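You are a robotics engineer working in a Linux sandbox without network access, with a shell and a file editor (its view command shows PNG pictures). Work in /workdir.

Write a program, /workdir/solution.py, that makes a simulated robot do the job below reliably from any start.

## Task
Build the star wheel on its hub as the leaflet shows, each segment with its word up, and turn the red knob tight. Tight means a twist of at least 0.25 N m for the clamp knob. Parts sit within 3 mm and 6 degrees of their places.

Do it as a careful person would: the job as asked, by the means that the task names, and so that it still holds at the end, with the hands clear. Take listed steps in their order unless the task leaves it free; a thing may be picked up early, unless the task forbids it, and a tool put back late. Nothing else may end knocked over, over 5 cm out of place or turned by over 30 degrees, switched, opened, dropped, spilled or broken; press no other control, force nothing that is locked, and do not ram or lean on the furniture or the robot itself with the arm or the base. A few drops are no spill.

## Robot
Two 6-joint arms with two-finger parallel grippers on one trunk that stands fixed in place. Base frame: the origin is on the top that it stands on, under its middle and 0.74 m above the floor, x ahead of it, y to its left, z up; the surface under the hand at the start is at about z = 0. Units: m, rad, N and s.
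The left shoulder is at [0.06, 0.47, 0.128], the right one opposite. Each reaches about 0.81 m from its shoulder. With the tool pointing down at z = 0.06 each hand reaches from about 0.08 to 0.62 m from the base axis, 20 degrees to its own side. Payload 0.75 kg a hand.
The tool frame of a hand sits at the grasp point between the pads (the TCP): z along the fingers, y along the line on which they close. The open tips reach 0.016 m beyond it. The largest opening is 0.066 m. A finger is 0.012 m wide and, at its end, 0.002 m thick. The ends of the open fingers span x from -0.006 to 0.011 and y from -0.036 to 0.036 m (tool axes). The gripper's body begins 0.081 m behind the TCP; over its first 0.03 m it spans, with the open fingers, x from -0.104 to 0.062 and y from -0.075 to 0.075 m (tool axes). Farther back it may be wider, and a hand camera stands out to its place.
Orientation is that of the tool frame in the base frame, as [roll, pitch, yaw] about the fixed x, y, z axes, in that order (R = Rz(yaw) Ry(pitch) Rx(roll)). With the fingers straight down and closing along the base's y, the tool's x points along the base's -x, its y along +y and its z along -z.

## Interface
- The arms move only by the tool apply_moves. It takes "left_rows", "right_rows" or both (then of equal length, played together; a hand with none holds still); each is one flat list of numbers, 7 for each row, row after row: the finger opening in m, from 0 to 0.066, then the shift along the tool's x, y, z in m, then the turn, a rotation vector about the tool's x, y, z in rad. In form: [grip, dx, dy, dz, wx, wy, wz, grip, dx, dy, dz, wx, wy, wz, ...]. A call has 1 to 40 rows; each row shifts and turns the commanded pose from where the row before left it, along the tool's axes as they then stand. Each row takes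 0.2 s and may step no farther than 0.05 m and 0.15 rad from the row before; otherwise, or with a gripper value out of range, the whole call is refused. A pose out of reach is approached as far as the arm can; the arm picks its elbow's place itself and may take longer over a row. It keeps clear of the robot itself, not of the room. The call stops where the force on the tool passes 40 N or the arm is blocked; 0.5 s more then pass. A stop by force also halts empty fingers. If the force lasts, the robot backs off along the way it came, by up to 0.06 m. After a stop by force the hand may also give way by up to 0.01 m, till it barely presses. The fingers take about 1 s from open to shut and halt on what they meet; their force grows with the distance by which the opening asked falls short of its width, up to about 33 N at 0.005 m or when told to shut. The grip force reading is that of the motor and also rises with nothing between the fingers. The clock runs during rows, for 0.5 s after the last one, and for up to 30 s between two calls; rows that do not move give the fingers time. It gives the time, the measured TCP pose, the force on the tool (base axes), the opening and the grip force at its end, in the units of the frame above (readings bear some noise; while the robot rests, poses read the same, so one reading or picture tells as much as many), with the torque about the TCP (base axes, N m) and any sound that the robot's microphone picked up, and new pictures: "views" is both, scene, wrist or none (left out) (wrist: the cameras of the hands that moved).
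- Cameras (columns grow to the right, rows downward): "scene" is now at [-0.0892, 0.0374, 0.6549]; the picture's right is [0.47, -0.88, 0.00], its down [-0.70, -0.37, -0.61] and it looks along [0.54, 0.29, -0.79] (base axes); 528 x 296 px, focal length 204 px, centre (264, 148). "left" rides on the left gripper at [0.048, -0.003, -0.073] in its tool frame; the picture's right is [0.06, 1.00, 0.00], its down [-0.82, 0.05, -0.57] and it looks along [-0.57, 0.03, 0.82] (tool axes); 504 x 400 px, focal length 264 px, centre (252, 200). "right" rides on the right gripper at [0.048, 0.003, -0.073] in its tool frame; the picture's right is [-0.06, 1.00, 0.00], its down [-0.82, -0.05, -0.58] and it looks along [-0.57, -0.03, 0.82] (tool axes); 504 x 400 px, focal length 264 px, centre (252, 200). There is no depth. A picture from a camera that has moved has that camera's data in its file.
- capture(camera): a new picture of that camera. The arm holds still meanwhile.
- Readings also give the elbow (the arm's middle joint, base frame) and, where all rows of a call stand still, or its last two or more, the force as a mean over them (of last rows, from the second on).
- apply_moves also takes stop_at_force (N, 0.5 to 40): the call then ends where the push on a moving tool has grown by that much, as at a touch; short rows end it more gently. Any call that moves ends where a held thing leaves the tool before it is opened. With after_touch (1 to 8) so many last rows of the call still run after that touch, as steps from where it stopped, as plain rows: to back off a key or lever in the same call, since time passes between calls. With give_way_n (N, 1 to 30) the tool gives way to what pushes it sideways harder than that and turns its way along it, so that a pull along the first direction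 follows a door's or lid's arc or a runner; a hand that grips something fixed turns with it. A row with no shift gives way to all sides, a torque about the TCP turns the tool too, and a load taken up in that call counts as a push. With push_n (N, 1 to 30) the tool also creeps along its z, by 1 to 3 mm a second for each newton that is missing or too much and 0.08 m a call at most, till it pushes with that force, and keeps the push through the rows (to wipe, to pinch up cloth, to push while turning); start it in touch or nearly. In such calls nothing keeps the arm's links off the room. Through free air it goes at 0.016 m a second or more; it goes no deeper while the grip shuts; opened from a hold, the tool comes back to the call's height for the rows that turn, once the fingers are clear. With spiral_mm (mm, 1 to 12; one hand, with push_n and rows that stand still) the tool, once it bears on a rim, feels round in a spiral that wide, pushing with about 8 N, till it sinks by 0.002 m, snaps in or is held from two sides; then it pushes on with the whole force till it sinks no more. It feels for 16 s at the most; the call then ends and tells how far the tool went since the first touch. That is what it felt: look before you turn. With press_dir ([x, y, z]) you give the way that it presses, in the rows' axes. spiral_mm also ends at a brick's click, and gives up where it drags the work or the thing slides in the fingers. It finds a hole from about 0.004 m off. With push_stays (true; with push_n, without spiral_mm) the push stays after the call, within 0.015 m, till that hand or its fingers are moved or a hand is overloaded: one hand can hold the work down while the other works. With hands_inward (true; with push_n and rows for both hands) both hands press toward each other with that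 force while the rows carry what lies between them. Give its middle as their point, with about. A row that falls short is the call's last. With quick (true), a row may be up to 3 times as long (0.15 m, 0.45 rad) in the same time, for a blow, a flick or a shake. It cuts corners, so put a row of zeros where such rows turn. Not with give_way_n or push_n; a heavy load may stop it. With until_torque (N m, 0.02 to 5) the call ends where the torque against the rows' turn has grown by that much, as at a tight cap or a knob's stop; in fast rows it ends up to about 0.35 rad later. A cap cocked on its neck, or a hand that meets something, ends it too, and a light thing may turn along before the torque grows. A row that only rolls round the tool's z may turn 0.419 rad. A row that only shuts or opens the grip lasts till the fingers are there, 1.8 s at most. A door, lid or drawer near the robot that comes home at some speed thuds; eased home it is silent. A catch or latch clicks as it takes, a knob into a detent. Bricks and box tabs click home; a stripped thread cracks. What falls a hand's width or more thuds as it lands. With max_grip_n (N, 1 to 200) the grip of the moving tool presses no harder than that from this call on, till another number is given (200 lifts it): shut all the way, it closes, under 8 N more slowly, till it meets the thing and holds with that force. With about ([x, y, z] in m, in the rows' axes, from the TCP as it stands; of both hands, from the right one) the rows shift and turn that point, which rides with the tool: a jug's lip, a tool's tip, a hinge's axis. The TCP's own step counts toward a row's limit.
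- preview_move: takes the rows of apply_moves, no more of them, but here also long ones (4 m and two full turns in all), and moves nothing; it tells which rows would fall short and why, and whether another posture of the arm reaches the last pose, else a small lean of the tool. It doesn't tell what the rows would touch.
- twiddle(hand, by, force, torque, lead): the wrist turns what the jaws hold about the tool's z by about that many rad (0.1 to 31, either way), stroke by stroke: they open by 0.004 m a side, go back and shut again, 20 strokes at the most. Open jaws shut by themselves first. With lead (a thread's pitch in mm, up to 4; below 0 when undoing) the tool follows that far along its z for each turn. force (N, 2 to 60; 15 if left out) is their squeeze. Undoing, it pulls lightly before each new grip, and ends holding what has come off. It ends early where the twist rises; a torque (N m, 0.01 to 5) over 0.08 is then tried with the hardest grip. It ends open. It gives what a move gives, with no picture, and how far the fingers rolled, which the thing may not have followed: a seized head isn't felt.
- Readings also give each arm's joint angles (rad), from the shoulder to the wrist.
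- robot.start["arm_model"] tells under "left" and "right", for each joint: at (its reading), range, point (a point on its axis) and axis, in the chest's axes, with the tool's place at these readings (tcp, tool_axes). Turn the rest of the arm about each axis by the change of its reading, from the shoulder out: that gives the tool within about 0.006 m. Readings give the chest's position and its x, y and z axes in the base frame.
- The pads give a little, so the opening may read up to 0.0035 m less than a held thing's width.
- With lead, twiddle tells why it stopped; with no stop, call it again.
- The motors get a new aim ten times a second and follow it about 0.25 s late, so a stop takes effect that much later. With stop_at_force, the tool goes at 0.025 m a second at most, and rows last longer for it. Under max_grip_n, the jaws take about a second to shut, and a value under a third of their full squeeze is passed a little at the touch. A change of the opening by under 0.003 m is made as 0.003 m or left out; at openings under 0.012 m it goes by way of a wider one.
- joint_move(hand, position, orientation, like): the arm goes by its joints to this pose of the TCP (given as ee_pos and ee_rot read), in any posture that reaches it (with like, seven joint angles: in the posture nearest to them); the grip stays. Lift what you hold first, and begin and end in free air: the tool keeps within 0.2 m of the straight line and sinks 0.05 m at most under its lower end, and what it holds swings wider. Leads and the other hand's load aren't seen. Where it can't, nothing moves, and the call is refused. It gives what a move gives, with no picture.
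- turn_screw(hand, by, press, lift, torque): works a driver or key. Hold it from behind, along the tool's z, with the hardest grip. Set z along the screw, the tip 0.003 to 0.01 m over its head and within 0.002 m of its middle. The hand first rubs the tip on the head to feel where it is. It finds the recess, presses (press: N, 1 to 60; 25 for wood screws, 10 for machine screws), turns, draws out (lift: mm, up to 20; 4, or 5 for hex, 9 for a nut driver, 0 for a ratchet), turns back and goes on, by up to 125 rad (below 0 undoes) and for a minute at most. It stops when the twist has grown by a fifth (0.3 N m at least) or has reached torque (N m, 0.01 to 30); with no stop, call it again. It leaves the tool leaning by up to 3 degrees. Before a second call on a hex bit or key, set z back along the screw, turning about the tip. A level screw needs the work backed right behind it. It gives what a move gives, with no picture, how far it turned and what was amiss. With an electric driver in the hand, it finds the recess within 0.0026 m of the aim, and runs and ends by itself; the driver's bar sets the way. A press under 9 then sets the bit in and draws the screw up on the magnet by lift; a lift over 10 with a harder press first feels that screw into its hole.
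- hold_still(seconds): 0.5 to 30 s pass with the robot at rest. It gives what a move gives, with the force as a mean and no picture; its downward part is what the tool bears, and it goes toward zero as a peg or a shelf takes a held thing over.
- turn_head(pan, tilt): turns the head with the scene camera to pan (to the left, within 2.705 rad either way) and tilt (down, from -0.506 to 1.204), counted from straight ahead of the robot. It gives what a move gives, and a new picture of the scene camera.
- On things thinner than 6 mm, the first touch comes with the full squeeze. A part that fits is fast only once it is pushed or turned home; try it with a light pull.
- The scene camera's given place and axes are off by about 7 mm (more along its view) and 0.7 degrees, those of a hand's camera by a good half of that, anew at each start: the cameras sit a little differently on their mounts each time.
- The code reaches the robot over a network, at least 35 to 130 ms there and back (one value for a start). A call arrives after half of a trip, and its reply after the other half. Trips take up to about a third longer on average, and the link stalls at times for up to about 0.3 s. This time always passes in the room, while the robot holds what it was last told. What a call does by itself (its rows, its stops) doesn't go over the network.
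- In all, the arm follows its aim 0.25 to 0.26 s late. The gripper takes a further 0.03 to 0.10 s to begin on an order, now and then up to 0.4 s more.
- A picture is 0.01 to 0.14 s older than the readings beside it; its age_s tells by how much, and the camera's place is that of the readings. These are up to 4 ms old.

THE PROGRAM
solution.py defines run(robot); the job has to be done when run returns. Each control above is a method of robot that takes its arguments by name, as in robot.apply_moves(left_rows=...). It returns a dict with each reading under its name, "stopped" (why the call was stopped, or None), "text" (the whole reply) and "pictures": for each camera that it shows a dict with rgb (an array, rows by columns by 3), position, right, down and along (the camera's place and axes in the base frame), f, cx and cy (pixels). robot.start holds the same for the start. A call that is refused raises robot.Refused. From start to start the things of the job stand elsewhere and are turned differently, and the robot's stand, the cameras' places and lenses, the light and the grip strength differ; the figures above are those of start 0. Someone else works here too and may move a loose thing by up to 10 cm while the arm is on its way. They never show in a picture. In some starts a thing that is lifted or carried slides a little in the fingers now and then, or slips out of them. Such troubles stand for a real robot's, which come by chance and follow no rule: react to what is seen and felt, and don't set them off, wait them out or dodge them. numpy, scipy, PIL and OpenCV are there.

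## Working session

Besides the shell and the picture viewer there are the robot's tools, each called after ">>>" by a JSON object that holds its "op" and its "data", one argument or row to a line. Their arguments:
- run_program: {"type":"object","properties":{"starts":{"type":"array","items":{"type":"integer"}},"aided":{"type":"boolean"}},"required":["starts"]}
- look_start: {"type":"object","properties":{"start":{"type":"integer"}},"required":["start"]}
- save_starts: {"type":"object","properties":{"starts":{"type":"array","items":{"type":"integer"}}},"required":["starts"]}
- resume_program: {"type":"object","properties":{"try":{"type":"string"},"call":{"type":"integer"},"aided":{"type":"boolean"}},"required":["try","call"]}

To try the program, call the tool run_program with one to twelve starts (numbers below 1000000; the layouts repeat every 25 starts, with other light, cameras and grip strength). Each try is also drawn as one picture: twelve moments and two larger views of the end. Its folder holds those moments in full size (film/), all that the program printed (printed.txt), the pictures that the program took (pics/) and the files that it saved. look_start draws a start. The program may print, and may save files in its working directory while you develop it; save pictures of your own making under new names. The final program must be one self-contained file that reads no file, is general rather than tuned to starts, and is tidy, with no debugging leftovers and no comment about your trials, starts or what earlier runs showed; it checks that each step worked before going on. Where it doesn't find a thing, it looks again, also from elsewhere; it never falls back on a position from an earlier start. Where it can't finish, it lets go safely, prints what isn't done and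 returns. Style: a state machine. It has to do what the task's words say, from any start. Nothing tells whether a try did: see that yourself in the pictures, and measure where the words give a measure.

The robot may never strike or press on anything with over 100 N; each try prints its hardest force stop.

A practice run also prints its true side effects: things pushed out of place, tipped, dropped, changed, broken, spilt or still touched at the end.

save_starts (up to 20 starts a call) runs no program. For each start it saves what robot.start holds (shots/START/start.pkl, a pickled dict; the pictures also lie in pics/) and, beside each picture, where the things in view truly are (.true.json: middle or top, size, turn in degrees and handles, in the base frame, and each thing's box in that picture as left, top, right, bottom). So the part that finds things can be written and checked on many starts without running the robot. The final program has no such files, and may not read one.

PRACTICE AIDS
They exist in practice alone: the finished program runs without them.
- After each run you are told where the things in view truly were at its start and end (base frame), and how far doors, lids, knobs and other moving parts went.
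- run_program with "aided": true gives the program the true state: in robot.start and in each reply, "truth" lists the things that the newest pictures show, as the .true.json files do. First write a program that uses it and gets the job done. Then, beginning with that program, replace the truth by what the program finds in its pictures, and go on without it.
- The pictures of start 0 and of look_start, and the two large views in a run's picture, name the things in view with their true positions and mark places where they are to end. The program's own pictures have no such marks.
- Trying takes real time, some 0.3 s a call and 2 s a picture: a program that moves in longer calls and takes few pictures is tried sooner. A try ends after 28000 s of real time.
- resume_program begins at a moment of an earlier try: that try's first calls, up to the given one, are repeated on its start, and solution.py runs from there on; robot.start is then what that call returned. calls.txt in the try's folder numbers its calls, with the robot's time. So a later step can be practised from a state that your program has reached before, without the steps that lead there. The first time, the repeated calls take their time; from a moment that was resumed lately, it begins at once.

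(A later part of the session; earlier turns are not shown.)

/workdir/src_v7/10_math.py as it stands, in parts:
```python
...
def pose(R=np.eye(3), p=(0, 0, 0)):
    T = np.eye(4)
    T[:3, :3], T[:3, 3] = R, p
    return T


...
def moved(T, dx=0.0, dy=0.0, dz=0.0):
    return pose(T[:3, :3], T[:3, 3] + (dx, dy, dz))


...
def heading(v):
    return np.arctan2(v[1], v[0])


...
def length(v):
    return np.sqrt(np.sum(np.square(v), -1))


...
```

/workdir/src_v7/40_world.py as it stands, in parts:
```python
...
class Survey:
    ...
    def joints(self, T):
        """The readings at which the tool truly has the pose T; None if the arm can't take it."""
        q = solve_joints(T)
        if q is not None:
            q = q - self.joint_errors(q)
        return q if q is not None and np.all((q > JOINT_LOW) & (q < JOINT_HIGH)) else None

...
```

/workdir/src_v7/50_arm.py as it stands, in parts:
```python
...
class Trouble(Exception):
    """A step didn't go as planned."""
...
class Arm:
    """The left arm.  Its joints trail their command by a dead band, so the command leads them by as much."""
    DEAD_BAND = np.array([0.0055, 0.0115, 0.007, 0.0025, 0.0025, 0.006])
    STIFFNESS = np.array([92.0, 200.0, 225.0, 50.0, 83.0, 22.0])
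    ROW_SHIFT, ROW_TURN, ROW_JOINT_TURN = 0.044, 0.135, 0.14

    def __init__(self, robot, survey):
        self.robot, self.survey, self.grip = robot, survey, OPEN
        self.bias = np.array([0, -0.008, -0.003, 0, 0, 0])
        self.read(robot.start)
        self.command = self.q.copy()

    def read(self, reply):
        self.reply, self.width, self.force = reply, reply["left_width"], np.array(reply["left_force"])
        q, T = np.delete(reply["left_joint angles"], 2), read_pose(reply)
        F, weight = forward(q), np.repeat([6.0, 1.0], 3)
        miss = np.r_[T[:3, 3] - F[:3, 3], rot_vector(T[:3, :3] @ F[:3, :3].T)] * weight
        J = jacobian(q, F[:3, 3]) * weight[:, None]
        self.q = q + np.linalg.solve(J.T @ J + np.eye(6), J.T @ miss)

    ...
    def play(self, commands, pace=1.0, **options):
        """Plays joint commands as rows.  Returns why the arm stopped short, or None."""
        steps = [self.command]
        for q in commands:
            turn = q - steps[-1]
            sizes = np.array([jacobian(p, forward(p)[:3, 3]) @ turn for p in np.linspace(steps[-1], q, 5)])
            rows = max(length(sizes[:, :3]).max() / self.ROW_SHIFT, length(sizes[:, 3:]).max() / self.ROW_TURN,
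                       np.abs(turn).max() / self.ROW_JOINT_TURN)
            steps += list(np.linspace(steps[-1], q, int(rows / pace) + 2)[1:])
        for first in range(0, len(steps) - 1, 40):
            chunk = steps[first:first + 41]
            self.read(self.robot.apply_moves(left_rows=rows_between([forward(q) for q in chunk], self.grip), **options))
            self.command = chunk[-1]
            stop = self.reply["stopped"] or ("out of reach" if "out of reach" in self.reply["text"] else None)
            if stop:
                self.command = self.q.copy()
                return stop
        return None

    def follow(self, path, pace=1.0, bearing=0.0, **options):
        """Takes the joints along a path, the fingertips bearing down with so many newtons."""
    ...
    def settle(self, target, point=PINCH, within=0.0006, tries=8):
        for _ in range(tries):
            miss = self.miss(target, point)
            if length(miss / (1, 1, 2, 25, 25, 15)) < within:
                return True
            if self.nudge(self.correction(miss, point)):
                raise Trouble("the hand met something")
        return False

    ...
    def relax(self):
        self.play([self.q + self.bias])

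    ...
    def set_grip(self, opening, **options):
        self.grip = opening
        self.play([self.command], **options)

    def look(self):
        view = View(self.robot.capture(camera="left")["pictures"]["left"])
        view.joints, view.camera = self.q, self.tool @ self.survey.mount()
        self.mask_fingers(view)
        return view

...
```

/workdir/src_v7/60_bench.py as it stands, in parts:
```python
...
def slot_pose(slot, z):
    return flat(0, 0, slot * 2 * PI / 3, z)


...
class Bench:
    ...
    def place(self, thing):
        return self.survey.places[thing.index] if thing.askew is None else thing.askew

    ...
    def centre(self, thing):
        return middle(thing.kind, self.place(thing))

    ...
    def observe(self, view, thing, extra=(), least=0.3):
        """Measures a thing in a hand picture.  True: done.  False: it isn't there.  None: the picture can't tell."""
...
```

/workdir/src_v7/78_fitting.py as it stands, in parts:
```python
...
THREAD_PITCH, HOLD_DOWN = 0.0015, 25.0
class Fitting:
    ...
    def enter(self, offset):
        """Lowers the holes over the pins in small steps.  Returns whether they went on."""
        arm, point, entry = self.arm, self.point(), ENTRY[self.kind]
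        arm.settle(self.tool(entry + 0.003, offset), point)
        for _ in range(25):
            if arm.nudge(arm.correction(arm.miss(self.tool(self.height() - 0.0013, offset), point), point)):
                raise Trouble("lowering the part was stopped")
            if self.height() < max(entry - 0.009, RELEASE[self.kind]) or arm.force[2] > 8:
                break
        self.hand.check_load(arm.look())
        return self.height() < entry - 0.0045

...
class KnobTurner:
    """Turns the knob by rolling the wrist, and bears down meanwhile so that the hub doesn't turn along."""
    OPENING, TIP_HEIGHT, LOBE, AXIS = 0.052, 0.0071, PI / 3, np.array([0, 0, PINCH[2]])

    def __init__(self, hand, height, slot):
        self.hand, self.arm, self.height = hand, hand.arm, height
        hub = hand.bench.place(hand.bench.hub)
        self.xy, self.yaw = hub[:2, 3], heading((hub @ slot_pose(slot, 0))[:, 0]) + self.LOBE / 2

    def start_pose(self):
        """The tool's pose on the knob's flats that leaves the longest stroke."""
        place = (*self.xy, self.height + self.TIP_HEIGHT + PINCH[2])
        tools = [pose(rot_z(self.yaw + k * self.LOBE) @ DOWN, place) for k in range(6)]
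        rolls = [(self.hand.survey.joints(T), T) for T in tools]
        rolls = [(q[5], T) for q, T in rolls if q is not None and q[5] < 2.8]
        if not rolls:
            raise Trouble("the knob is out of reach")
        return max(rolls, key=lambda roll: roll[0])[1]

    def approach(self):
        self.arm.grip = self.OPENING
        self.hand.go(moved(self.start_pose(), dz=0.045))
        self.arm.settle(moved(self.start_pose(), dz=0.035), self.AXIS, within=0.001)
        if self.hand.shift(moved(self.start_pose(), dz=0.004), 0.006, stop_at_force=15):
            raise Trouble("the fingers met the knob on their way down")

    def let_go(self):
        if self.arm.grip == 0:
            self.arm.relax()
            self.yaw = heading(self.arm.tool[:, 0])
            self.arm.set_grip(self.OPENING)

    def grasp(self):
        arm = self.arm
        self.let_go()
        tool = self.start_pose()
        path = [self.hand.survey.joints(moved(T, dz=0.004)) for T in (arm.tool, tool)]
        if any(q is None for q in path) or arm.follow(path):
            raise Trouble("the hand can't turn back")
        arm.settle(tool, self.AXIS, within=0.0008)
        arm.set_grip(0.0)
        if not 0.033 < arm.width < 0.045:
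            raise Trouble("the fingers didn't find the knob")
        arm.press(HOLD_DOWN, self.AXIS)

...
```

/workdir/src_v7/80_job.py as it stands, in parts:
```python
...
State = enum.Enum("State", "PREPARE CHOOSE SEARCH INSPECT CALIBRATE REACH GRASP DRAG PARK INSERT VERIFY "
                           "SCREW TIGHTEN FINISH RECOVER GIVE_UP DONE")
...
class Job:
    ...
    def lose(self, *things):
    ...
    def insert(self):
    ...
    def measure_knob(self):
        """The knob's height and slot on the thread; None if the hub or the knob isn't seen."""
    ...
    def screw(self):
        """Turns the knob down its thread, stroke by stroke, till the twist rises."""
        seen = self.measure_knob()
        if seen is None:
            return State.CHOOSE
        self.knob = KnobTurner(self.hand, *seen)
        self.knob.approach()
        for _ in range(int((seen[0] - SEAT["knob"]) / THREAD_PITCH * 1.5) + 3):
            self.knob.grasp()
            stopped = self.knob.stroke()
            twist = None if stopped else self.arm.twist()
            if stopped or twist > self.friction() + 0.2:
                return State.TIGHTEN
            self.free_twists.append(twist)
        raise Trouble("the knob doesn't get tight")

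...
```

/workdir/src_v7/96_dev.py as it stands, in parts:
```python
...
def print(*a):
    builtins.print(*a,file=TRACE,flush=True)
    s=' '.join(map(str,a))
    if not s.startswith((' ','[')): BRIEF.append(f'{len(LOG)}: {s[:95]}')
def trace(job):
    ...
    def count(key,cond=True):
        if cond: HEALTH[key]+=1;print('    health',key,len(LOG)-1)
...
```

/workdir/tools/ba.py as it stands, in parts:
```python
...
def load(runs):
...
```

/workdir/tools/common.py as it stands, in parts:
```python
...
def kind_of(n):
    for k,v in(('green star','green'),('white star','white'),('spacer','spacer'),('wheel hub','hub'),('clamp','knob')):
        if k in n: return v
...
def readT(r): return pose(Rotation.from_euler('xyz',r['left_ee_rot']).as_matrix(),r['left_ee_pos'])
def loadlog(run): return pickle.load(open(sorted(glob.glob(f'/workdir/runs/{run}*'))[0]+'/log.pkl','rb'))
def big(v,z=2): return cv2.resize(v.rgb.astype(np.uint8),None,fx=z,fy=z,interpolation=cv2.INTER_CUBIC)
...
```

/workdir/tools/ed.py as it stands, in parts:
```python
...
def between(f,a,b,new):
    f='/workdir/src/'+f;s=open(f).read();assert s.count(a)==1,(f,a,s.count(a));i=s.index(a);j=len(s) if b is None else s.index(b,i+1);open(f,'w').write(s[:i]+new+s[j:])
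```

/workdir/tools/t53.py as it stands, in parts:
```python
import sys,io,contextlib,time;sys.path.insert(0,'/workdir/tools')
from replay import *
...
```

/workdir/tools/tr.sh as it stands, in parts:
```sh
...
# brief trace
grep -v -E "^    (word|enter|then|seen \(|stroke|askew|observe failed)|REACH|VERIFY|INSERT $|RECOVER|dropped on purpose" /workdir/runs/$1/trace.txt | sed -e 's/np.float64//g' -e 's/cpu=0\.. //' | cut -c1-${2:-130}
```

```bash
cd /workdir && cat tools/ed.py && python3 - <<'EOF'
import re
def sub(f,a,b):
    s=open(f).read(); assert s.count(a)==1,(f,a,s.count(a)); open(f,'w').write(s.replace(a,b))
sub('src/50_arm.py','''        for _ in range(tries):
            miss = self.miss(target, point)
''','''        """Works a point of the tool to its place, but no deeper once the hand rests on something."""
        for _ in range(tries):
            miss = self.miss(target, point)
            if self.force[2] > self.TOUCH:
                miss[2] = max(miss[2], 0.0)
''')
sub('src/50_arm.py','''    ROW_SHIFT, ROW_TURN, ROW_JOINT_TURN = 0.044, 0.135, 0.14
''','''    ROW_SHIFT, ROW_TURN, ROW_JOINT_TURN = 0.044, 0.135, 0.14
    TOUCH = 10.0
''')
sub('src/78_fitting.py','''        self.hand, self.arm, self.height = hand, hand.arm, height
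        hub = hand.bench.place(hand.bench.hub)
        self.xy, self.yaw = hub[:2, 3], heading((hub @ slot_pose(slot, 0))[:, 0]) + self.LOBE / 2
''','''        self.hand, self.arm, self.bench, self.height = hand, hand.arm, hand.bench, height
        self.yaw = heading((self.bench.place(self.bench.hub) @ slot_pose(slot, 0))[:, 0]) + self.LOBE / 2
''')
sub('src/78_fitting.py','''        place = (*self.xy, self.height + self.TIP_HEIGHT + PINCH[2])
''','''        place = (*self.bench.centre(self.bench.hub)[:2], self.height + self.TIP_HEIGHT + PINCH[2])
''')
sub('src/78_fitting.py','''    def approach(self):
        self.arm.grip = self.OPENING
        self.hand.go(moved(self.start_pose(), dz=0.045))
        self.arm.settle(''','''    def hover(self):
        self.arm.grip = self.OPENING
        self.hand.go(moved(self.start_pose(), dz=0.045))

    def descend(self):
        self.arm.settle(''')
sub('src/80_job.py','''        seen = self.measure_knob()
        if seen is None:
            return State.CHOOSE
        self.knob = KnobTurner(self.hand, *seen)
        self.knob.approach()
''','''        bench, seen = self.bench, self.measure_knob()
        if seen is None:
            return State.CHOOSE
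        self.knob, planned = KnobTurner(self.hand, *seen), bench.centre(bench.hub)
        self.knob.hover()
        if bench.observe(self.arm.look(), bench.hub, least=0.1) is False and not bench.hub.overlooked:
            return self.lose(bench.hub)
        if length(bench.centre(bench.hub) - planned) > 0.006:
            return State.CHOOSE
        self.knob.descend()
''')
EOF
cat > /tmp/f2.py <<'EOF'
import sys;sys.path.insert(0,'/workdir/tools')
from common import *
# upward force read in free air: after single-row calls while the tool is high
v=[]
for d in sorted(glob.glob('/workdir/runs/034_*')):
    L=pickle.load(open(d+'/log.pkl','rb'))
    tr=open(d+'/trace.txt').read().split('\n')
    st=[(int(l[1:l.index(']')]),l.split()[3]) for l in tr if l.startswith('[')]
    for (a,n),(b,_) in zip(st,st[1:]):
        if n in('REACH',):
            v+=[L[i][2]['left_force'][2] for i in range(a,b) if L[i][0]=='apply_moves']
v=np.array(v);print(len(v),np.percentile(v,[0,1,50,99,99.9,100]))
EOF
python3 /tmp/f2.py; ./mk.sh
```

```text
def sub(f,a,b):
    f='/workdir/src/'+f;s=open(f).read();assert s.count(a)==1,(f,a,s.count(a));open(f,'w').write(s.replace(a,b))
def between(f,a,b,new):
    f='/workdir/src/'+f;s=open(f).read();assert s.count(a)==1,(f,a,s.count(a));i=s.index(a);j=len(s) if b is None else s.index(b,i+1);open(f,'w').write(s[:i]+new+s[j:])
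723 [-2.8    -2.078   0.4     2.278   2.5278  2.6   ]
2540 solution.py
```

```bash
cd /workdir && sed -i 's/    TOUCH = 10.0/    TOUCH = 8.0/' src/50_arm.py && sed -i 's/or arm.force\[2\] > 8:/or arm.force[2] > arm.TOUCH:/' src/78_fitting.py && grep -n TOUCH src/*.py && ./mk.sh
```

```text
src/50_arm.py:21:    TOUCH = 8.0
src/50_arm.py:95:            if self.force[2] > self.TOUCH:
src/78_fitting.py:41:            if self.height() < max(entry - 0.009, RELEASE[self.kind]) or arm.force[2] > arm.TOUCH:
2540 solution.py
```

>>> {"op": "run_program", "data": {
  "starts": [5007,5008,6019,6005],
  "aided": true
}}

```text
start 5007: the program ran to its end; ended at 745 s after 612 calls; force stops 0; side effects: none; picture: runs/038_start5007/film.png
truly, at the start (base frame, m): star wheel hub middle [0.373, 0.199, 0.046], turned -82.0 degrees; green star segment middle [0.205, 0.388, 0.007], turned 164.0 degrees; spacer block middle [0.219, 0.208, 0.014], turned 139.0 degrees; white star segment middle [0.158, -0.005, 0.006], turned 155.0 degrees; green star segment middle [0.356, 0.359, 0.007], turned -107.0 degrees; spacer block middle [0.146, 0.121, 0.014], turned -95.0 degrees; white star segment middle [0.326, 0.036, 0.006], turned -86.0 degrees; green star segment middle [0.491, 0.497, 0.007], turned 103.0 degrees; spacer block middle [0.492, 0.159, 0.014], turned -140.0 degrees; white star segment middle [0.447, 0.038, 0.006], turned -113.0 degrees; clamp knob middle [0.486, 0.38, 0.018], turned 178.0 degrees; solenoid coil middle [0.396, -0.268, 0.015], turned -90.0 degrees; valve island leaflet middle [0.666, -0.452, 0.133], turned -90.0 degrees; blue valve middle [0.292, -0.268, 0.013], turned -90.0 degrees; fittings block middle [0.432, -0.698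, 0.01], turned -90.0 degrees; pressure gauge middle [0.46, -0.733, 0.039], turned -90.0 degrees
truly, at the end (base frame, m): star wheel hub middle [0.372, 0.2, 0.046], turned -81.0 degrees; green star segment middle [0.387, 0.239, 0.029], turned 159.0 degrees; white star segment middle [0.387, 0.239, 0.07], turned 159.0 degrees; green star segment middle [0.331, 0.193, 0.029], turned -81.0 degrees; white star segment middle [0.331, 0.194, 0.07], turned -81.0 degrees; white star segment middle [0.398, 0.168, 0.07], turned 39.0 degrees; clamp knob middle [0.372, 0.2, 0.094], turned 112.0 degrees; solenoid coil middle [0.396, -0.268, 0.015], turned -90.0 degrees; valve island leaflet middle [0.666, -0.452, 0.133], turned -90.0 degrees; blue valve middle [0.292, -0.268, 0.013], turned -90.0 degrees; fittings block middle [0.432, -0.698, 0.01], turned -90.0 degrees; pressure gauge middle [0.46, -0.733, 0.039], turned -90.0 degrees; solenoid coil middle [0.396, -0.208, 0.015], turned -90.0 degrees; red valve middle [0.292, -0.208, 0.013], turned -90.0 degrees; solenoid coil middle [0.396, -0.148, 0.015], turned -90.0 degrees; green valve middle [0.292, -0.148, 0.013], turned -90.0 degrees
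613: The star wheel is built and its knob is tight (0.42 N m). {'unsettled': 5, 'nofit': 2, 'empty': 0}

start 5008: the program ran to its end; ended at 830 s after 619 calls; force stops 0; side effects: none; picture: runs/038_start5008/film.png
truly, at the start (base frame, m): star wheel hub middle [0.377, 0.222, 0.046], turned -90.0 degrees; green star segment middle [0.241, 0.486, 0.007], turned -60.0 degrees; spacer block middle [0.263, 0.301, 0.014], turned -102.0 degrees; white star segment middle [0.192, 0.049, 0.006], turned 124.0 degrees; green star segment middle [0.173, 0.332, 0.007], turned -97.0 degrees; spacer block middle [0.243, 0.187, 0.014], turned -125.0 degrees; white star segment middle [0.33, 0.0, 0.006], turned -91.0 degrees; green star segment middle [0.405, 0.466, 0.007], turned 5.0 degrees; spacer block middle [0.427, 0.329, 0.014], turned 55.0 degrees; white star segment middle [0.463, -0.029, 0.006], turned -103.0 degrees; clamp knob middle [0.484, 0.204, 0.018], turned -71.0 degrees; solenoid coil middle [0.396, -0.268, 0.015], turned -90.0 degrees; valve island leaflet middle [0.666, -0.452, 0.133], turned -90.0 degrees; blue valve middle [0.292, -0.268, 0.013], turned -90.0 degrees; fittings block middle [0.432, -0.698, 0.01], turned -90.0 degrees; pressure gauge middle [0.46, -0.733, 0.039], turned -90.0 degrees
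truly, at the end (base frame, m): star wheel hub middle [0.35, 0.211, 0.046], turned -89.0 degrees; green star segment middle [0.37, 0.247, 0.029], turned 150.0 degrees; white star segment middle [0.37, 0.246, 0.07], turned 151.0 degrees; green star segment middle [0.371, 0.175, 0.029], turned 30.0 degrees; white star segment middle [0.309, 0.21, 0.07], turned -89.0 degrees; green star segment middle [0.309, 0.21, 0.029], turned -89.0 degrees; white star segment middle [0.371, 0.175, 0.07], turned 31.0 degrees; clamp knob middle [0.35, 0.211, 0.094], turned -76.0 degrees; solenoid coil middle [0.396, -0.268, 0.015], turned -90.0 degrees; valve island leaflet middle [0.666, -0.452, 0.133], turned -90.0 degrees; blue valve middle [0.292, -0.268, 0.013], turned -90.0 degrees; fittings block middle [0.432, -0.698, 0.01], turned -90.0 degrees; pressure gauge middle [0.46, -0.733, 0.039], turned -90.0 degrees; solenoid coil middle [0.396, -0.208, 0.015], turned -90.0 degrees; red valve middle [0.292, -0.208, 0.013], turned -90.0 degrees; solenoid coil middle [0.396, -0.148, 0.015], turned -90.0 degrees
64: GRASP: lifting ended early: stopped in row 5 (left hand): the held thing left the tool; the com
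311: INSERT: a move ended early: stopped in row 1 (left hand): the held thing left the tool; the com
571: SCREW: the knob doesn't get tight
620: The star wheel is built and its knob is tight (0.41 N m). {'finder-hub': 1, 'unsettled': 5, 'nofit': 5, 'empty': 0}

start 6019: the program ran to its end; ended at 714 s after 578 calls; force stops 0; side effects: none; picture: runs/038_start6019/film.png
truly, at the start (base frame, m): star wheel hub middle [0.377, 0.222, 0.046], turned -90.0 degrees; green star segment middle [0.209, 0.396, 0.007], turned 1.0 degrees; spacer block middle [0.169, 0.156, 0.014], turned 98.0 degrees; white star segment middle [0.144, 0.03, 0.006], turned -103.0 degrees; green star segment middle [0.376, 0.397, 0.007], turned -104.0 degrees; spacer block middle [0.252, 0.129, 0.014], turned 71.0 degrees; white star segment middle [0.31, -0.011, 0.006], turned -69.0 degrees; green star segment middle [0.475, 0.408, 0.007], turned -89.0 degrees; spacer block middle [0.482, 0.283, 0.014], turned 172.0 degrees; white star segment middle [0.442, 0.021, 0.006], turned -97.0 degrees; clamp knob middle [0.474, 0.154, 0.018], turned 3.0 degrees; solenoid coil middle [0.396, -0.268, 0.015], turned -90.0 degrees; valve island leaflet middle [0.666, -0.452, 0.133], turned -90.0 degrees; blue valve middle [0.292, -0.268, 0.013], turned -90.0 degrees; fittings block middle [0.432, -0.698, 0.01], turned -90.0 degrees; pressure gauge middle [0.46, -0.733, 0.039], turned -90.0 degrees
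truly, at the end (base frame, m): star wheel hub middle [0.298, 0.234, 0.046], turned -85.0 degrees; green star segment middle [0.321, 0.2, 0.029], turned 35.0 degrees; white star segment middle [0.257, 0.231, 0.07], turned -85.0 degrees; white star segment middle [0.321, 0.201, 0.07], turned 36.0 degrees; green star segment middle [0.257, 0.231, 0.029], turned -85.0 degrees; white star segment middle [0.315, 0.271, 0.07], turned 155.0 degrees; clamp knob middle [0.298, 0.234, 0.094], turned 47.0 degrees; solenoid coil middle [0.396, -0.268, 0.015], turned -90.0 degrees; valve island leaflet middle [0.666, -0.452, 0.133], turned -90.0 degrees; blue valve middle [0.292, -0.268, 0.013], turned -90.0 degrees; fittings block middle [0.432, -0.698, 0.01], turned -90.0 degrees; pressure gauge middle [0.46, -0.733, 0.039], turned -90.0 degrees; solenoid coil middle [0.396, -0.208, 0.015], turned -90.0 degrees; red valve middle [0.292, -0.208, 0.013], turned -90.0 degrees; solenoid coil middle [0.396, -0.148, 0.015], turned -90.0 degrees; green valve middle [0.292, -0.148, 0.013], turned -90.0 degrees
21: The hub is no longer where it was.
579: The star wheel is built and its knob is tight (0.40 N m). {'unsettled': 5, 'nofit': 2, 'empty': 0}

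start 6005: the program ran to its end; ended at 771 s after 609 calls; force stops 0; side effects: none; picture: runs/038_start6005/film.png
truly, at the start (base frame, m): star wheel hub middle [0.305, 0.245, 0.046], turned -98.0 degrees; green star segment middle [0.227, 0.48, 0.007], turned -172.0 degrees; spacer block middle [0.187, 0.26, 0.014], turned 119.0 degrees; white star segment middle [0.263, 0.084, 0.006], turned 85.0 degrees; green star segment middle [0.384, 0.397, 0.007], turned -94.0 degrees; spacer block middle [0.276, 0.361, 0.014], turned -99.0 degrees; white star segment middle [0.358, -0.015, 0.006], turned -84.0 degrees; green star segment middle [0.488, 0.491, 0.007], turned 106.0 degrees; spacer block middle [0.466, 0.121, 0.014], turned -41.0 degrees; white star segment middle [0.475, 0.0, 0.006], turned -89.0 degrees; clamp knob middle [0.513, 0.25, 0.018], turned 100.0 degrees; solenoid coil middle [0.396, -0.268, 0.015], turned -90.0 degrees; valve island leaflet middle [0.666, -0.452, 0.133], turned -90.0 degrees; blue valve middle [0.292, -0.268, 0.013], turned -90.0 degrees; fittings block middle [0.432, -0.698, 0.01], turned -90.0 degrees; pressure gauge middle [0.46, -0.733, 0.039], turned -90.0 degrees
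truly, at the end (base frame, m): star wheel hub middle [0.243, 0.239, 0.046], turned -68.0 degrees; white star segment middle [0.248, 0.28, 0.07], turned 173.0 degrees; green star segment middle [0.205, 0.224, 0.029], turned -67.0 degrees; white star segment middle [0.206, 0.224, 0.07], turned -68.0 degrees; white star segment middle [0.276, 0.215, 0.07], turned 53.0 degrees; clamp knob middle [0.243, 0.239, 0.094], turned 124.0 degrees; solenoid coil middle [0.396, -0.268, 0.015], turned -90.0 degrees; valve island leaflet middle [0.666, -0.452, 0.133], turned -90.0 degrees; blue valve middle [0.292, -0.268, 0.013], turned -90.0 degrees; fittings block middle [0.432, -0.698, 0.01], turned -90.0 degrees; pressure gauge middle [0.46, -0.733, 0.039], turned -90.0 degrees; solenoid coil middle [0.396, -0.208, 0.015], turned -90.0 degrees; red valve middle [0.292, -0.208, 0.013], turned -90.0 degrees; solenoid coil middle [0.396, -0.148, 0.015], turned -90.0 degrees; green valve middle [0.292, -0.148, 0.013], turned -90.0 degrees
559: SCREW: the fingers didn't find the knob
570: The hub is no longer where it was.
610: The star wheel is built and its knob is tight (0.46 N m). {'unsettled': 5, 'nofit': 3, 'empty': 0}
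```

```bash
cd /workdir && for r in 5008 6005; do echo == $r; grep -v "^  note" runs/038_start$r/trace.txt | awk '/seen knob/{f=1} f' | cut -c1-150; grep "^  note" runs/038_start$r/trace.txt | tail -5 | cut -c1-250; done
```

```text
== 5008
    seen knob (np.float64(0.08262090272839023), np.float64(0.0))
[477] t=572 cpu=1.0 VERIFY 
    seen knob (np.float64(0.08028486930400189), np.float64(0.0))
    twist 0.13 [-0.8  0.1 27.1]
    twist 0.08 [ 1.6 -0.5 22.5]
    twist 0.12 [-0.5  1.1 22.1]
    twist 0.11 [ 0.3  0.1 23.5]
    twist 0.1 [-0.7  2.2 23.1]
    twist 0.09 [-1.5  0.1 19.1]
    twist 0.1 [-0.6 -0.4 23.5]
[479] t=766 cpu=1.7 SCREW 
SCREW: the knob doesn't get tight
[571] t=772 cpu=0.0 RECOVER 
    seen knob (np.float64(0.07535883042142637), np.float64(0.08333333333333333))
[576] t=794 cpu=1.3 SCREW 
    health unsettled 598
    twist 0.39 [-2.3  2.4 24. ]
    twist 0.45 [-1.8  0.9 23.5]
    twist 0.51 [-3.1  2.5 23.7]
[588] t=821 cpu=0.1 TIGHTEN 
    seen knob (np.float64(0.07541175546309373), np.float64(0.3333333333333333))
The star wheel is built and its knob is tight (0.41 N m).
[617] t=830 cpu=1.6 FINISH 
  note 63 apply_moves ['stopped in row 5 (left hand): the held thing left the tool; the commanded pose is now the measured one']
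  note 310 apply_moves ['stopped in row 1 (left hand): the held thing left the tool; the commanded pose is now the measured one']
== 6005
    seen knob (np.float64(0.08266458677386877), np.float64(0.0))
[443] t=478 cpu=1.0 VERIFY 
    seen knob (np.float64(0.08243196308898455), np.float64(0.0))
    twist 0.12 [-0.5  1.2 16.9]
    twist 0.08 [-1.2  0.4 25.1]
    twist 0.11 [-3.   1.7 26.7]
    twist 0.1 [-2.2 -0.3 23.9]
    health unsettled 513
    twist 0.11 [-2.2  2.6 20.2]
    twist 0.09 [-2.9  1.3 27.6]
    twist 0.07 [-1.9  3.  22.6]
    health unsettled 557
[445] t=689 cpu=1.8 SCREW 
SCREW: the fingers didn't find the knob
[559] t=696 cpu=0.0 RECOVER 
    observe failed 0 565 hub True
    observe failed 1 567 hub True
    observe failed 2 569 hub True
The hub is no longer where it was.
[564] t=711 cpu=6.2 SCREW 
[570] t=716 cpu=0.1 SEARCH h
[572] t=718 cpu=1.5 INSPECT H
    seen knob (np.float64(0.07584649622655171), np.float64(0.4166666666666667))
[574] t=742 cpu=1.2 SCREW 
    twist 0.2 [-0.1  1.2 22.8]
    twist 0.56 [-1.5  0.7 22.4]
[587] t=762 cpu=0.1 TIGHTEN 
    seen knob (np.float64(0.07532287941829727), np.float64(0.3333333333333333))
The star wheel is built and its knob is tight (0.46 N m).
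[607] t=771 cpu=1.7 FINISH 
```

```bash
cd /workdir && cat > /tmp/g.py <<'EOF'
import sys;sys.path.insert(0,'/workdir/tools')
from common import *
L=loadlog(sys.argv[1])
for i in range(int(sys.argv[2]),int(sys.argv[3])):
    n,kw,r=L[i]
    t=[(kind_of(x['name']),x['centre'],x['yaw']) for x in r.get('truth') or [] if kind_of(x['name']) in('hub','knob')]
    print(i,n[:5],len(kw.get('left_rows',[]))//7,kw.get('left_rows',[None])[0],r['clock'],r['left_ee_pos'],'q5',r['left_joint angles'][6],'F',r['left_force'],'Tz',r['left_ft_torque'][2],'w',r['left_width'],(r['stopped'] or '')[:40],t)
EOF
python3 /tmp/g.py 038_start6005 530 572
```

```text
530 apply 1 0.0 632.5 [0.3071, 0.253, 0.1013] q5 2.449 F [-2.1, 0.1, 10.6] Tz -0.05 w 0.0373  [('hub', [0.303, 0.246, 0.046], -98.0), ('knob', [0.303, 0.246, 0.097], 77.0)]
531 apply 2 0.0 633.4 [0.3071, 0.253, 0.1013] q5 2.45 F [-1.7, 1.6, 24.6] Tz -0.09 w 0.0373  [('hub', [0.303, 0.246, 0.046], -98.0), ('knob', [0.303, 0.246, 0.097], 78.0)]
532 apply 39 0.0 643.8 [0.3054, 0.252, 0.1] q5 -2.787 F [-5.0, 3.2, 26.9] Tz 0.11 w 0.0373  [('hub', [0.303, 0.246, 0.046], -99.0), ('knob', [0.303, 0.246, 0.096], 137.0)]
533 apply 1 0.0 644.5 [0.3054, 0.252, 0.1] q5 -2.791 F [-2.7, 1.5, 27.7] Tz 0.09 w 0.0373  [('hub', [0.303, 0.246, 0.046], -99.0), ('knob', [0.303, 0.246, 0.096], 137.0)]
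534 apply 1 0.0 645.3 [0.3054, 0.252, 0.1] q5 -2.791 F [-3.1, 0.6, 27.6] Tz 0.09 w 0.0373  [('hub', [0.303, 0.246, 0.046], -99.0), ('knob', [0.303, 0.246, 0.096], 137.0)]
535 apply 1 0.0 646.0 [0.3055, 0.252, 0.1] q5 -2.791 F [-2.9, 1.3, 27.6] Tz 0.1 w 0.0373  [('hub', [0.303, 0.246, 0.046], -99.0), ('knob', [0.303, 0.246, 0.096], 137.0)]
536 apply 1 0.0 646.8 [0.3054, 0.252, 0.1] q5 -2.789 F [-0.9, 0.0, 4.8] Tz -0.09 w 0.0373  [('hub', [0.303, 0.246, 0.046], -99.0), ('knob', [0.303, 0.246, 0.096], 137.0)]
537 apply 1 0.052 647.9 [0.3082, 0.256, 0.1005] q5 -2.784 F [0.2, 2.6, 4.2] Tz -0.07 w 0.0517  [('hub', [0.303, 0.246, 0.046], -99.0), ('knob', [0.303, 0.246, 0.096], 138.0)]
538 apply 40 0.052 656.5 [0.3063, 0.2533, 0.1034] q5 2.452 F [0.7, -0.6, -0.5] Tz -0.04 w 0.0522  [('hub', [0.303, 0.246, 0.046], -99.0), ('knob', [0.303, 0.246, 0.096], 138.0)]
539 apply 1 0.052 657.2 [0.308, 0.2525, 0.0998] q5 2.456 F [0.0, 0.0, 7.5] Tz 0.05 w 0.0524  [('hub', [0.303, 0.246, 0.046], -99.0), ('knob', [0.303, 0.246, 0.096], 138.0)]
540 apply 1 0.052 658.0 [0.3072, 0.2534, 0.1] q5 2.452 F [0.0, -1.4, -0.1] Tz 0.06 w 0.0522  [('hub', [0.303, 0.246, 0.046], -99.0), ('knob', [0.303, 0.246, 0.096], 137.0)]
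541 apply 1 0.0 659.1 [0.3074, 0.2544, 0.1] q5 2.449 F [0.7, -1.5, 2.5] Tz -0.01 w 0.0372  [('hub', [0.303, 0.246, 0.046], -99.0), ('knob', [0.303, 0.246, 0.096], 138.0)]
542 apply 2 0.0 660.1 [0.3074, 0.2544, 0.1001] q5 2.45 F [-2.5, 1.9, 24.8] Tz -0.08 w 0.0372  [('hub', [0.303, 0.246, 0.046], -99.0), ('knob', [0.303, 0.246, 0.096], 138.0)]
543 apply 39 0.0 669.2 [0.3077, 0.2534, 0.0988] q5 -2.779 F [-2.9, 3.3, 23.7] Tz 0.1 w 0.0372  [('hub', [0.306, 0.247, 0.046], -104.0), ('knob', [0.306, 0.247, 0.094], -161.0)]
544 apply 1 0.0 670.0 [0.3078, 0.2534, 0.0988] q5 -2.782 F [-2.5, 2.4, 21.4] Tz 0.08 w 0.0372  [('hub', [0.306, 0.247, 0.046], -104.0), ('knob', [0.306, 0.247, 0.094], -161.0)]
545 apply 1 0.0 670.7 [0.3078, 0.2534, 0.0988] q5 -2.782 F [-2.0, 3.0, 23.6] Tz 0.07 w 0.0372  [('hub', [0.306, 0.247, 0.046], -104.0), ('knob', [0.306, 0.247, 0.094], -161.0)]
546 apply 1 0.0 671.5 [0.3078, 0.2534, 0.0988] q5 -2.782 F [-1.9, 3.0, 22.6] Tz 0.06 w 0.0372  [('hub', [0.306, 0.247, 0.046], -104.0), ('knob', [0.306, 0.247, 0.094], -161.0)]
547 apply 1 0.0 672.3 [0.3077, 0.2534, 0.0987] q5 -2.78 F [0.0, 0.3, 4.8] Tz -0.08 w 0.0372  [('hub', [0.306, 0.247, 0.046], -104.0), ('knob', [0.306, 0.247, 0.094], -161.0)]
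548 apply 1 0.052 673.2 [0.3098, 0.2577, 0.0992] q5 -2.775 F [0.9, 1.9, 3.0] Tz -0.08 w 0.0517  [('hub', [0.306, 0.247, 0.046], -104.0), ('knob', [0.306, 0.247, 0.094], -160.0)]
549 apply 40 0.052 681.8 [0.3088, 0.2531, 0.1052] q5 2.466 F [0.5, -0.4, -0.6] Tz -0.07 w 0.0522  [('hub', [0.247, 0.237, 0.046], -74.0), ('knob', [0.247, 0.237, 0.094], -115.0)]
550 apply 1 0.052 682.5 [0.3093, 0.2533, 0.1014] q5 2.466 F [1.5, 0.0, 2.5] Tz 0.02 w 0.0517  [('hub', [0.247, 0.237, 0.046], -74.0), ('knob', [0.247, 0.237, 0.094], -115.0)]
551 apply 1 0.052 683.3 [0.3093, 0.2533, 0.1005] q5 2.466 F [3.3, -0.6, 5.3] Tz 0.09 w 0.0512  [('hub', [0.247, 0.237, 0.046], -74.0), ('knob', [0.247, 0.237, 0.094], -115.0)]
552 apply 1 0.052 684.0 [0.3092, 0.2533, 0.1003] q5 2.464 F [5.3, -2.2, 5.0] Tz 0.14 w 0.051  [('hub', [0.247, 0.237, 0.046], -74.0), ('knob', [0.247, 0.237, 0.094], -115.0)]
553 apply 1 0.052 684.8 [0.309, 0.2534, 0.1003] q5 2.464 F [7.2, -2.6, 3.7] Tz 0.12 w 0.051  [('hub', [0.247, 0.237, 0.046], -74.0), ('knob', [0.247, 0.237, 0.094], -115.0)]
554 apply 1 0.052 685.5 [0.3086, 0.2534, 0.1003] q5 2.464 F [8.0, -2.7, 4.1] Tz 0.1 w 0.051  [('hub', [0.246, 0.237, 0.046], -74.0), ('knob', [0.246, 0.237, 0.094], -115.0)]
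555 apply 1 0.052 686.3 [0.3069, 0.2527, 0.1] q5 2.449 F [6.7, -2.8, 3.9] Tz 0.15 w 0.051  [('hub', [0.245, 0.237, 0.046], -74.0), ('knob', [0.245, 0.237, 0.094], -115.0)]
556 apply 1 0.052 687.1 [0.3069, 0.2537, 0.0995] q5 2.461 F [2.3, -3.0, 1.0] Tz 0.0 w 0.0519  [('hub', [0.245, 0.237, 0.046], -74.0), ('knob', [0.245, 0.237, 0.094], -115.0)]
557 apply 1 0.052 688.0 [0.309, 0.2538, 0.0996] q5 2.457 F [1.9, -1.0, -0.5] Tz 0.05 w 0.0522  [('hub', [0.245, 0.237, 0.046], -74.0), ('knob', [0.245, 0.237, 0.094], -115.0)]
558 apply 1 0.0 689.4 [0.3086, 0.2541, 0.0997] q5 2.457 F [1.1, -1.5, -0.2] Tz 0.03 w 0.0  [('hub', [0.245, 0.237, 0.046], -74.0), ('knob', [0.245, 0.237, 0.094], -115.0)]
559 hold_ 0 None 691.1 [0.3084, 0.2543, 0.0998] q5 2.457 F [1.3, -1.2, -0.2] Tz 0.03 w 0.0  [('hub', [0.245, 0.237, 0.046], -74.0), ('knob', [0.245, 0.237, 0.094], -115.0)]
560 apply 1 0.0 691.8 [0.3091, 0.2545, 0.0997] q5 2.461 F [1.0, 0.2, 0.8] Tz -0.06 w 0.0  [('hub', [0.245, 0.237, 0.046], -74.0), ('knob', [0.245, 0.237, 0.094], -115.0)]
561 apply 1 0.03 693.4 [0.3081, 0.2554, 0.0977] q5 2.461 F [-1.1, 1.4, 1.0] Tz -0.07 w 0.03  [('hub', [0.245, 0.237, 0.046], -74.0), ('knob', [0.245, 0.237, 0.094], -115.0)]
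562 apply 5 0.03 694.9 [0.3061, 0.2583, 0.139] q5 2.457 F [-0.3, 0.3, -1.7] Tz 0.03 w 0.03  [('hub', [0.245, 0.237, 0.046], -74.0), ('knob', [0.245, 0.237, 0.094], -115.0)]
563 apply 1 0.066 696.1 [0.3059, 0.2577, 0.1397] q5 2.457 F [-0.7, 0.0, -1.5] Tz 0.03 w 0.066  [('hub', [0.245, 0.237, 0.046], -74.0), ('knob', [0.245, 0.237, 0.094], -115.0)]
564 apply 22 0.066 701.5 [0.2972, 0.2633, 0.2012] q5 0.035 F [1.4, -2.2, 1.1] Tz 0.05 w 0.066  [('hub', [0.245, 0.237, 0.046], -74.0), ('knob', [0.245, 0.237, 0.094], -115.0)]Traceback (most recent call last):
  File "/tmp/g.py", line 7, in <module>
    print(i,n[:5],len(kw.get('left_rows',[]))//7,kw.get('left_rows',[None])[0],r['clock'],r['left_ee_pos'],'q5',r['left_joint angles'][6],'F',r['left_force'],'Tz',r['left_ft_torque'][2],'w',r['left_width'],(r['stopped'] or '')[:40],t)
                                                                               ~^^^^^^^^^
KeyError: 'clock'
```

```bash
cd /workdir && python3 - <<'EOF'
import sys;sys.path.insert(0,'tools')
from ed import *
between('78_fitting.py','    def grasp(self):','        arm.set_grip(0.0)','''    def turn_back(self):
        """Rolls the hand back over the pins, with the jaws wide open so that they can't catch the knob."""
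        arm = self.arm
        self.let_go()
        tool = self.start_pose()
        above = (*tool[:2, 3], max(arm.tool[2, 3], tool[2, 3]) + 0.007)
        for T, opening in ((arm.tool, OPEN), (tool, self.OPENING)):
            q = self.hand.survey.joints(pose(T[:3, :3], above))
            if q is None or arm.follow([q]):
                raise Trouble("the hand can't turn back")
            arm.set_grip(opening)

    def grasp(self):
        arm = self.arm
        if arm.grip == 0:
            self.turn_back()
        arm.settle(self.start_pose(), self.AXIS, within=0.0008)
''')
sub('78_fitting.py','''        if self.arm.grip == 0:
            self.arm.relax()
            self.yaw = heading(self.arm.tool[:, 0])
            self.arm.set_grip(self.OPENING)
''','''        self.arm.relax()
        self.yaw = heading(self.arm.tool[:, 0])
        self.arm.set_grip(self.OPENING)
''')
sub('78_fitting.py','''LOBE, AXIS = 0.052, 0.0071, PI / 3, np.array([0, 0, PINCH[2]])
''','''LOBE, AXIS = 0.052, 0.0071, PI / 3, np.array([0, 0, PINCH[2]])
    MOST_STROKES = 2 * int((KNOB_START - SEAT["knob"]) / THREAD_PITCH)
''')
sub('80_job.py','''range(int((seen[0] - SEAT["knob"]) / THREAD_PITCH * 1.5) + 3):''','''range(KnobTurner.MOST_STROKES):''')
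EOF
sed -n 66,140p src/78_fitting.py; ./mk.sh
cat > tools/knobaudit.py <<'EOF'
import sys;sys.path.insert(0,'/workdir/tools')
from common import *
# how far the hub truly moves in single calls, and the hardest force, per state
for d in sorted(glob.glob(f'/workdir/runs/{sys.argv[1]}*')):
    L=pickle.load(open(d+'/log.pkl','rb'))
    tr=open(d+'/trace.txt').read().split('\n')
    st=[(int(l[1:l.index(']')]),l.split()[3]) for l in tr if l.startswith('[')]
    state=lambda i:[n for a,n in st if a<=i][-1] if i>=st[0][0] else ''
    last=None;ev=[];F={};first=None
    for i,(n,kw,r) in enumerate(L):
        if 'left_force' in r: F[state(i)]=max(F.get(state(i),0),round(float(np.linalg.norm(r['left_force']))))
        h=[x for x in r.get('truth') or [] if kind_of(x['name'])=='hub']
        if not h: continue
        c=np.array(h[0]['centre'][:2]);y=h[0]['yaw']
        if state(i)=='SCREW' and first is None: first=(c,y)
        if last is not None and (np.linalg.norm(c-last[0])>0.004 or abs((y-last[1]+180)%360-180)>8): ev.append((i,state(i),round(np.linalg.norm(c-last[0])*1000),round((y-last[1]+180)%360-180)))
        last=(c,y)
    print(d[-13:],'drift while screwing',round(np.linalg.norm(last[0]-first[0])*1000),round(last[1]-first[1]),ev,{k:v for k,v in F.items() if v>14})
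EOF
python3 tools/knobaudit.py 034; python3 tools/knobaudit.py 038
```

```text
        hand.go(moved(tool, dz=max(z + 0.02, 0.11)))
        hand.shift(moved(tool, dz=z + 0.004), 0.008, stop_at_force=12)
        hand.shift(moved(tool, dz=SEAT[kind] - 0.002), 0.004, stop_at_force=15)
        hand.rise(SAFE_HEIGHT)


class KnobTurner:
    """Turns the knob by rolling the wrist, and bears down meanwhile so that the hub doesn't turn along."""
    OPENING, TIP_HEIGHT, LOBE, AXIS = 0.052, 0.0071, PI / 3, np.array([0, 0, PINCH[2]])
    MOST_STROKES = 2 * int((KNOB_START - SEAT["knob"]) / THREAD_PITCH)

    def __init__(self, hand, height, slot):
        self.hand, self.arm, self.bench, self.height = hand, hand.arm, hand.bench, height
        self.yaw = heading((self.bench.place(self.bench.hub) @ slot_pose(slot, 0))[:, 0]) + self.LOBE / 2

    def start_pose(self):
        """The tool's pose on the knob's flats that leaves the longest stroke."""
        place = (*self.bench.centre(self.bench.hub)[:2], self.height + self.TIP_HEIGHT + PINCH[2])
        tools = [pose(rot_z(self.yaw + k * self.LOBE) @ DOWN, place) for k in range(6)]
        rolls = [(self.hand.survey.joints(T), T) for T in tools]
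        rolls = [(q[5], T) for q, T in rolls if q is not None and q[5] < 2.8]
        if not rolls:
            raise Trouble("the knob is out of reach")
        return max(rolls, key=lambda roll: roll[0])[1]

    def hover(self):
        self.arm.grip = self.OPENING
        self.hand.go(moved(self.start_pose(), dz=0.045))

    def descend(self):
        self.arm.settle(moved(self.start_pose(), dz=0.035), self.AXIS, within=0.001)
        if self.hand.shift(moved(self.start_pose(), dz=0.004), 0.006, stop_at_force=15):
            raise Trouble("the fingers met the knob on their way down")

    def let_go(self):
        self.arm.relax()
        self.yaw = heading(self.arm.tool[:, 0])
        self.arm.set_grip(self.OPENING)

    def turn_back(self):
        """Rolls the hand back over the pins, with the jaws wide open so that they can't catch the knob."""
        arm = self.arm
        self.let_go()
        tool = self.start_pose()
        above = (*tool[:2, 3], max(arm.tool[2, 3], tool[2, 3]) + 0.007)
        for T, opening in ((arm.tool, OPEN), (tool, self.OPENING)):
            q = self.hand.survey.joints(pose(T[:3, :3], above))
            if q is None or arm.follow([q]):
                raise Trouble("the hand can't turn back")
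            arm.set_grip(opening)

    def grasp(self):
        arm = self.arm
        if arm.grip == 0:
            self.turn_back()
        arm.settle(self.start_pose(), self.AXIS, within=0.0008)
        arm.set_grip(0.0)
        if not 0.033 < arm.width < 0.045:
            raise Trouble("the fingers didn't find the knob")
        arm.press(HOLD_DOWN, self.AXIS)

    def stroke(self):
        """Returns whether the twist stopped it."""
        start = self.arm.q[5]
        stop = self.arm.roll(start + 2.8, until_torque=0.25)
        self.height = max(SEAT["knob"], self.height - THREAD_PITCH * (start - self.arm.q[5]) / (2 * PI))
        if stop and "torque" not in stop:
            raise Trouble(f"turning the knob was stopped: {stop}")
        return bool(stop)
2549 solution.py
034_start5000 drift while screwing 0 6 [] {'SCREW': 28, 'TIGHTEN': 25}
034_start5003 drift while screwing 1 4 [] {'SCREW': 27, 'TIGHTEN': 30}
034_start5004 drift while screwing 6 15 [(41, 'PARK', 127, 0), (575, 'TIGHTEN', 8, 9), (581, 'TIGHTEN', 6, 1)] {'SCREW': 27, 'TIGHTEN': 30}
034_start5005 drift while screwing 1 3 [] {'SCREW': 29, 'TIGHTEN': 23}
034_start5007 drift while screwing 2 1 [] {'SCREW': 30, 'TIGHTEN': 29}
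034_start5008 drift while screwing 1 2 [] {'GRASP': 15, 'SCREW': 28, 'TIGHTEN': 28}
034_start5009 drift while screwing 1 6 [] {'SCREW': 29, 'TIGHTEN': 26}
034_start5010 drift while screwing 2 5 [(283, 'INSERT', 5, 0)] {'DRAG': 15, 'SCREW': 27, 'TIGHTEN': 27}
034_start5012 drift while screwing 1 4 [] {'DRAG': 21, 'SCREW': 28, 'TIGHTEN': 27}
034_start5016 drift while screwing 1 3 [] {'SCREW': 26, 'TIGHTEN': 27}
034_start5017 drift while screwing 1 4 [] {'SCREW': 29, 'TIGHTEN': 22}
034_start5019 drift while screwing 3 4 [] {'SCREW': 28, 'TIGHTEN': 27}
038_start5007 drift while screwing 1 0 [] {'SCREW': 29, 'TIGHTEN': 28}
038_start5008 drift while screwing 2 1 [(11, 'INSPECT', 55, 0), (47, 'PARK', 32, 1), (49, 'PARK', 4, -1)] {'RECOVER': 23, 'SCREW': 28, 'TIGHTEN': 25}
038_start6005 drift while screwing 61 30 [(549, 'SCREW', 60, 30), (587, 'TIGHTEN', 4, 0)] {'SCREW': 29, 'TIGHTEN': 23}
038_start6019 drift while screwing 1 4 [(13, 'INSPECT', 80, 1)] {'SCREW': 30, 'TIGHTEN': 24}
```

```bash
cd /workdir && sed -i "s/    n,kw,r=L\[i\]/    n,kw,r=L[i]\n    if 'clock' not in r: continue/" /tmp/g.py && cp /tmp/g.py tools/calls.py && python3 tools/calls.py 038_start5008 8 13 | cut -c1-220; python3 tools/calls.py 038_start6019 10 15 | cut -c1-220
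```

```text
9 apply 11 0.066 11.5 [0.4135, 0.3178, 0.1178] q5 1.344 F [-2.3, 1.1, 0.1] Tz -0.07 w 0.066  [('hub', [0.377, 0.222, 0.046], -90.0), ('knob', [0.484, 0.204, 0.018], -71.0)]
11 apply 23 0.066 17.3 [0.2574, 0.2973, 0.1299] q5 -1.016 F [1.2, -1.8, 0.7] Tz 0.04 w 0.066  [('hub', [0.323, 0.211, 0.046], -90.0), ('knob', [0.484, 0.204, 0.018], -71.0)]
11 apply 20 0.066 15.7 [0.3796, 0.3852, 0.1515] q5 -1.087 F [-3.5, 1.4, -1.1] Tz 0.05 w 0.066  [('hub', [0.377, 0.222, 0.046], -90.0), ('knob', [0.474, 0.154, 0.018], 3.0)]
13 apply 9 0.066 19.6 [0.1628, 0.1592, 0.1305] q5 0.009 F [1.7, -3.6, 0.4] Tz -0.07 w 0.066  [('hub', [0.298, 0.233, 0.046], -89.0), ('knob', [0.474, 0.154, 0.018], 3.0)]
```

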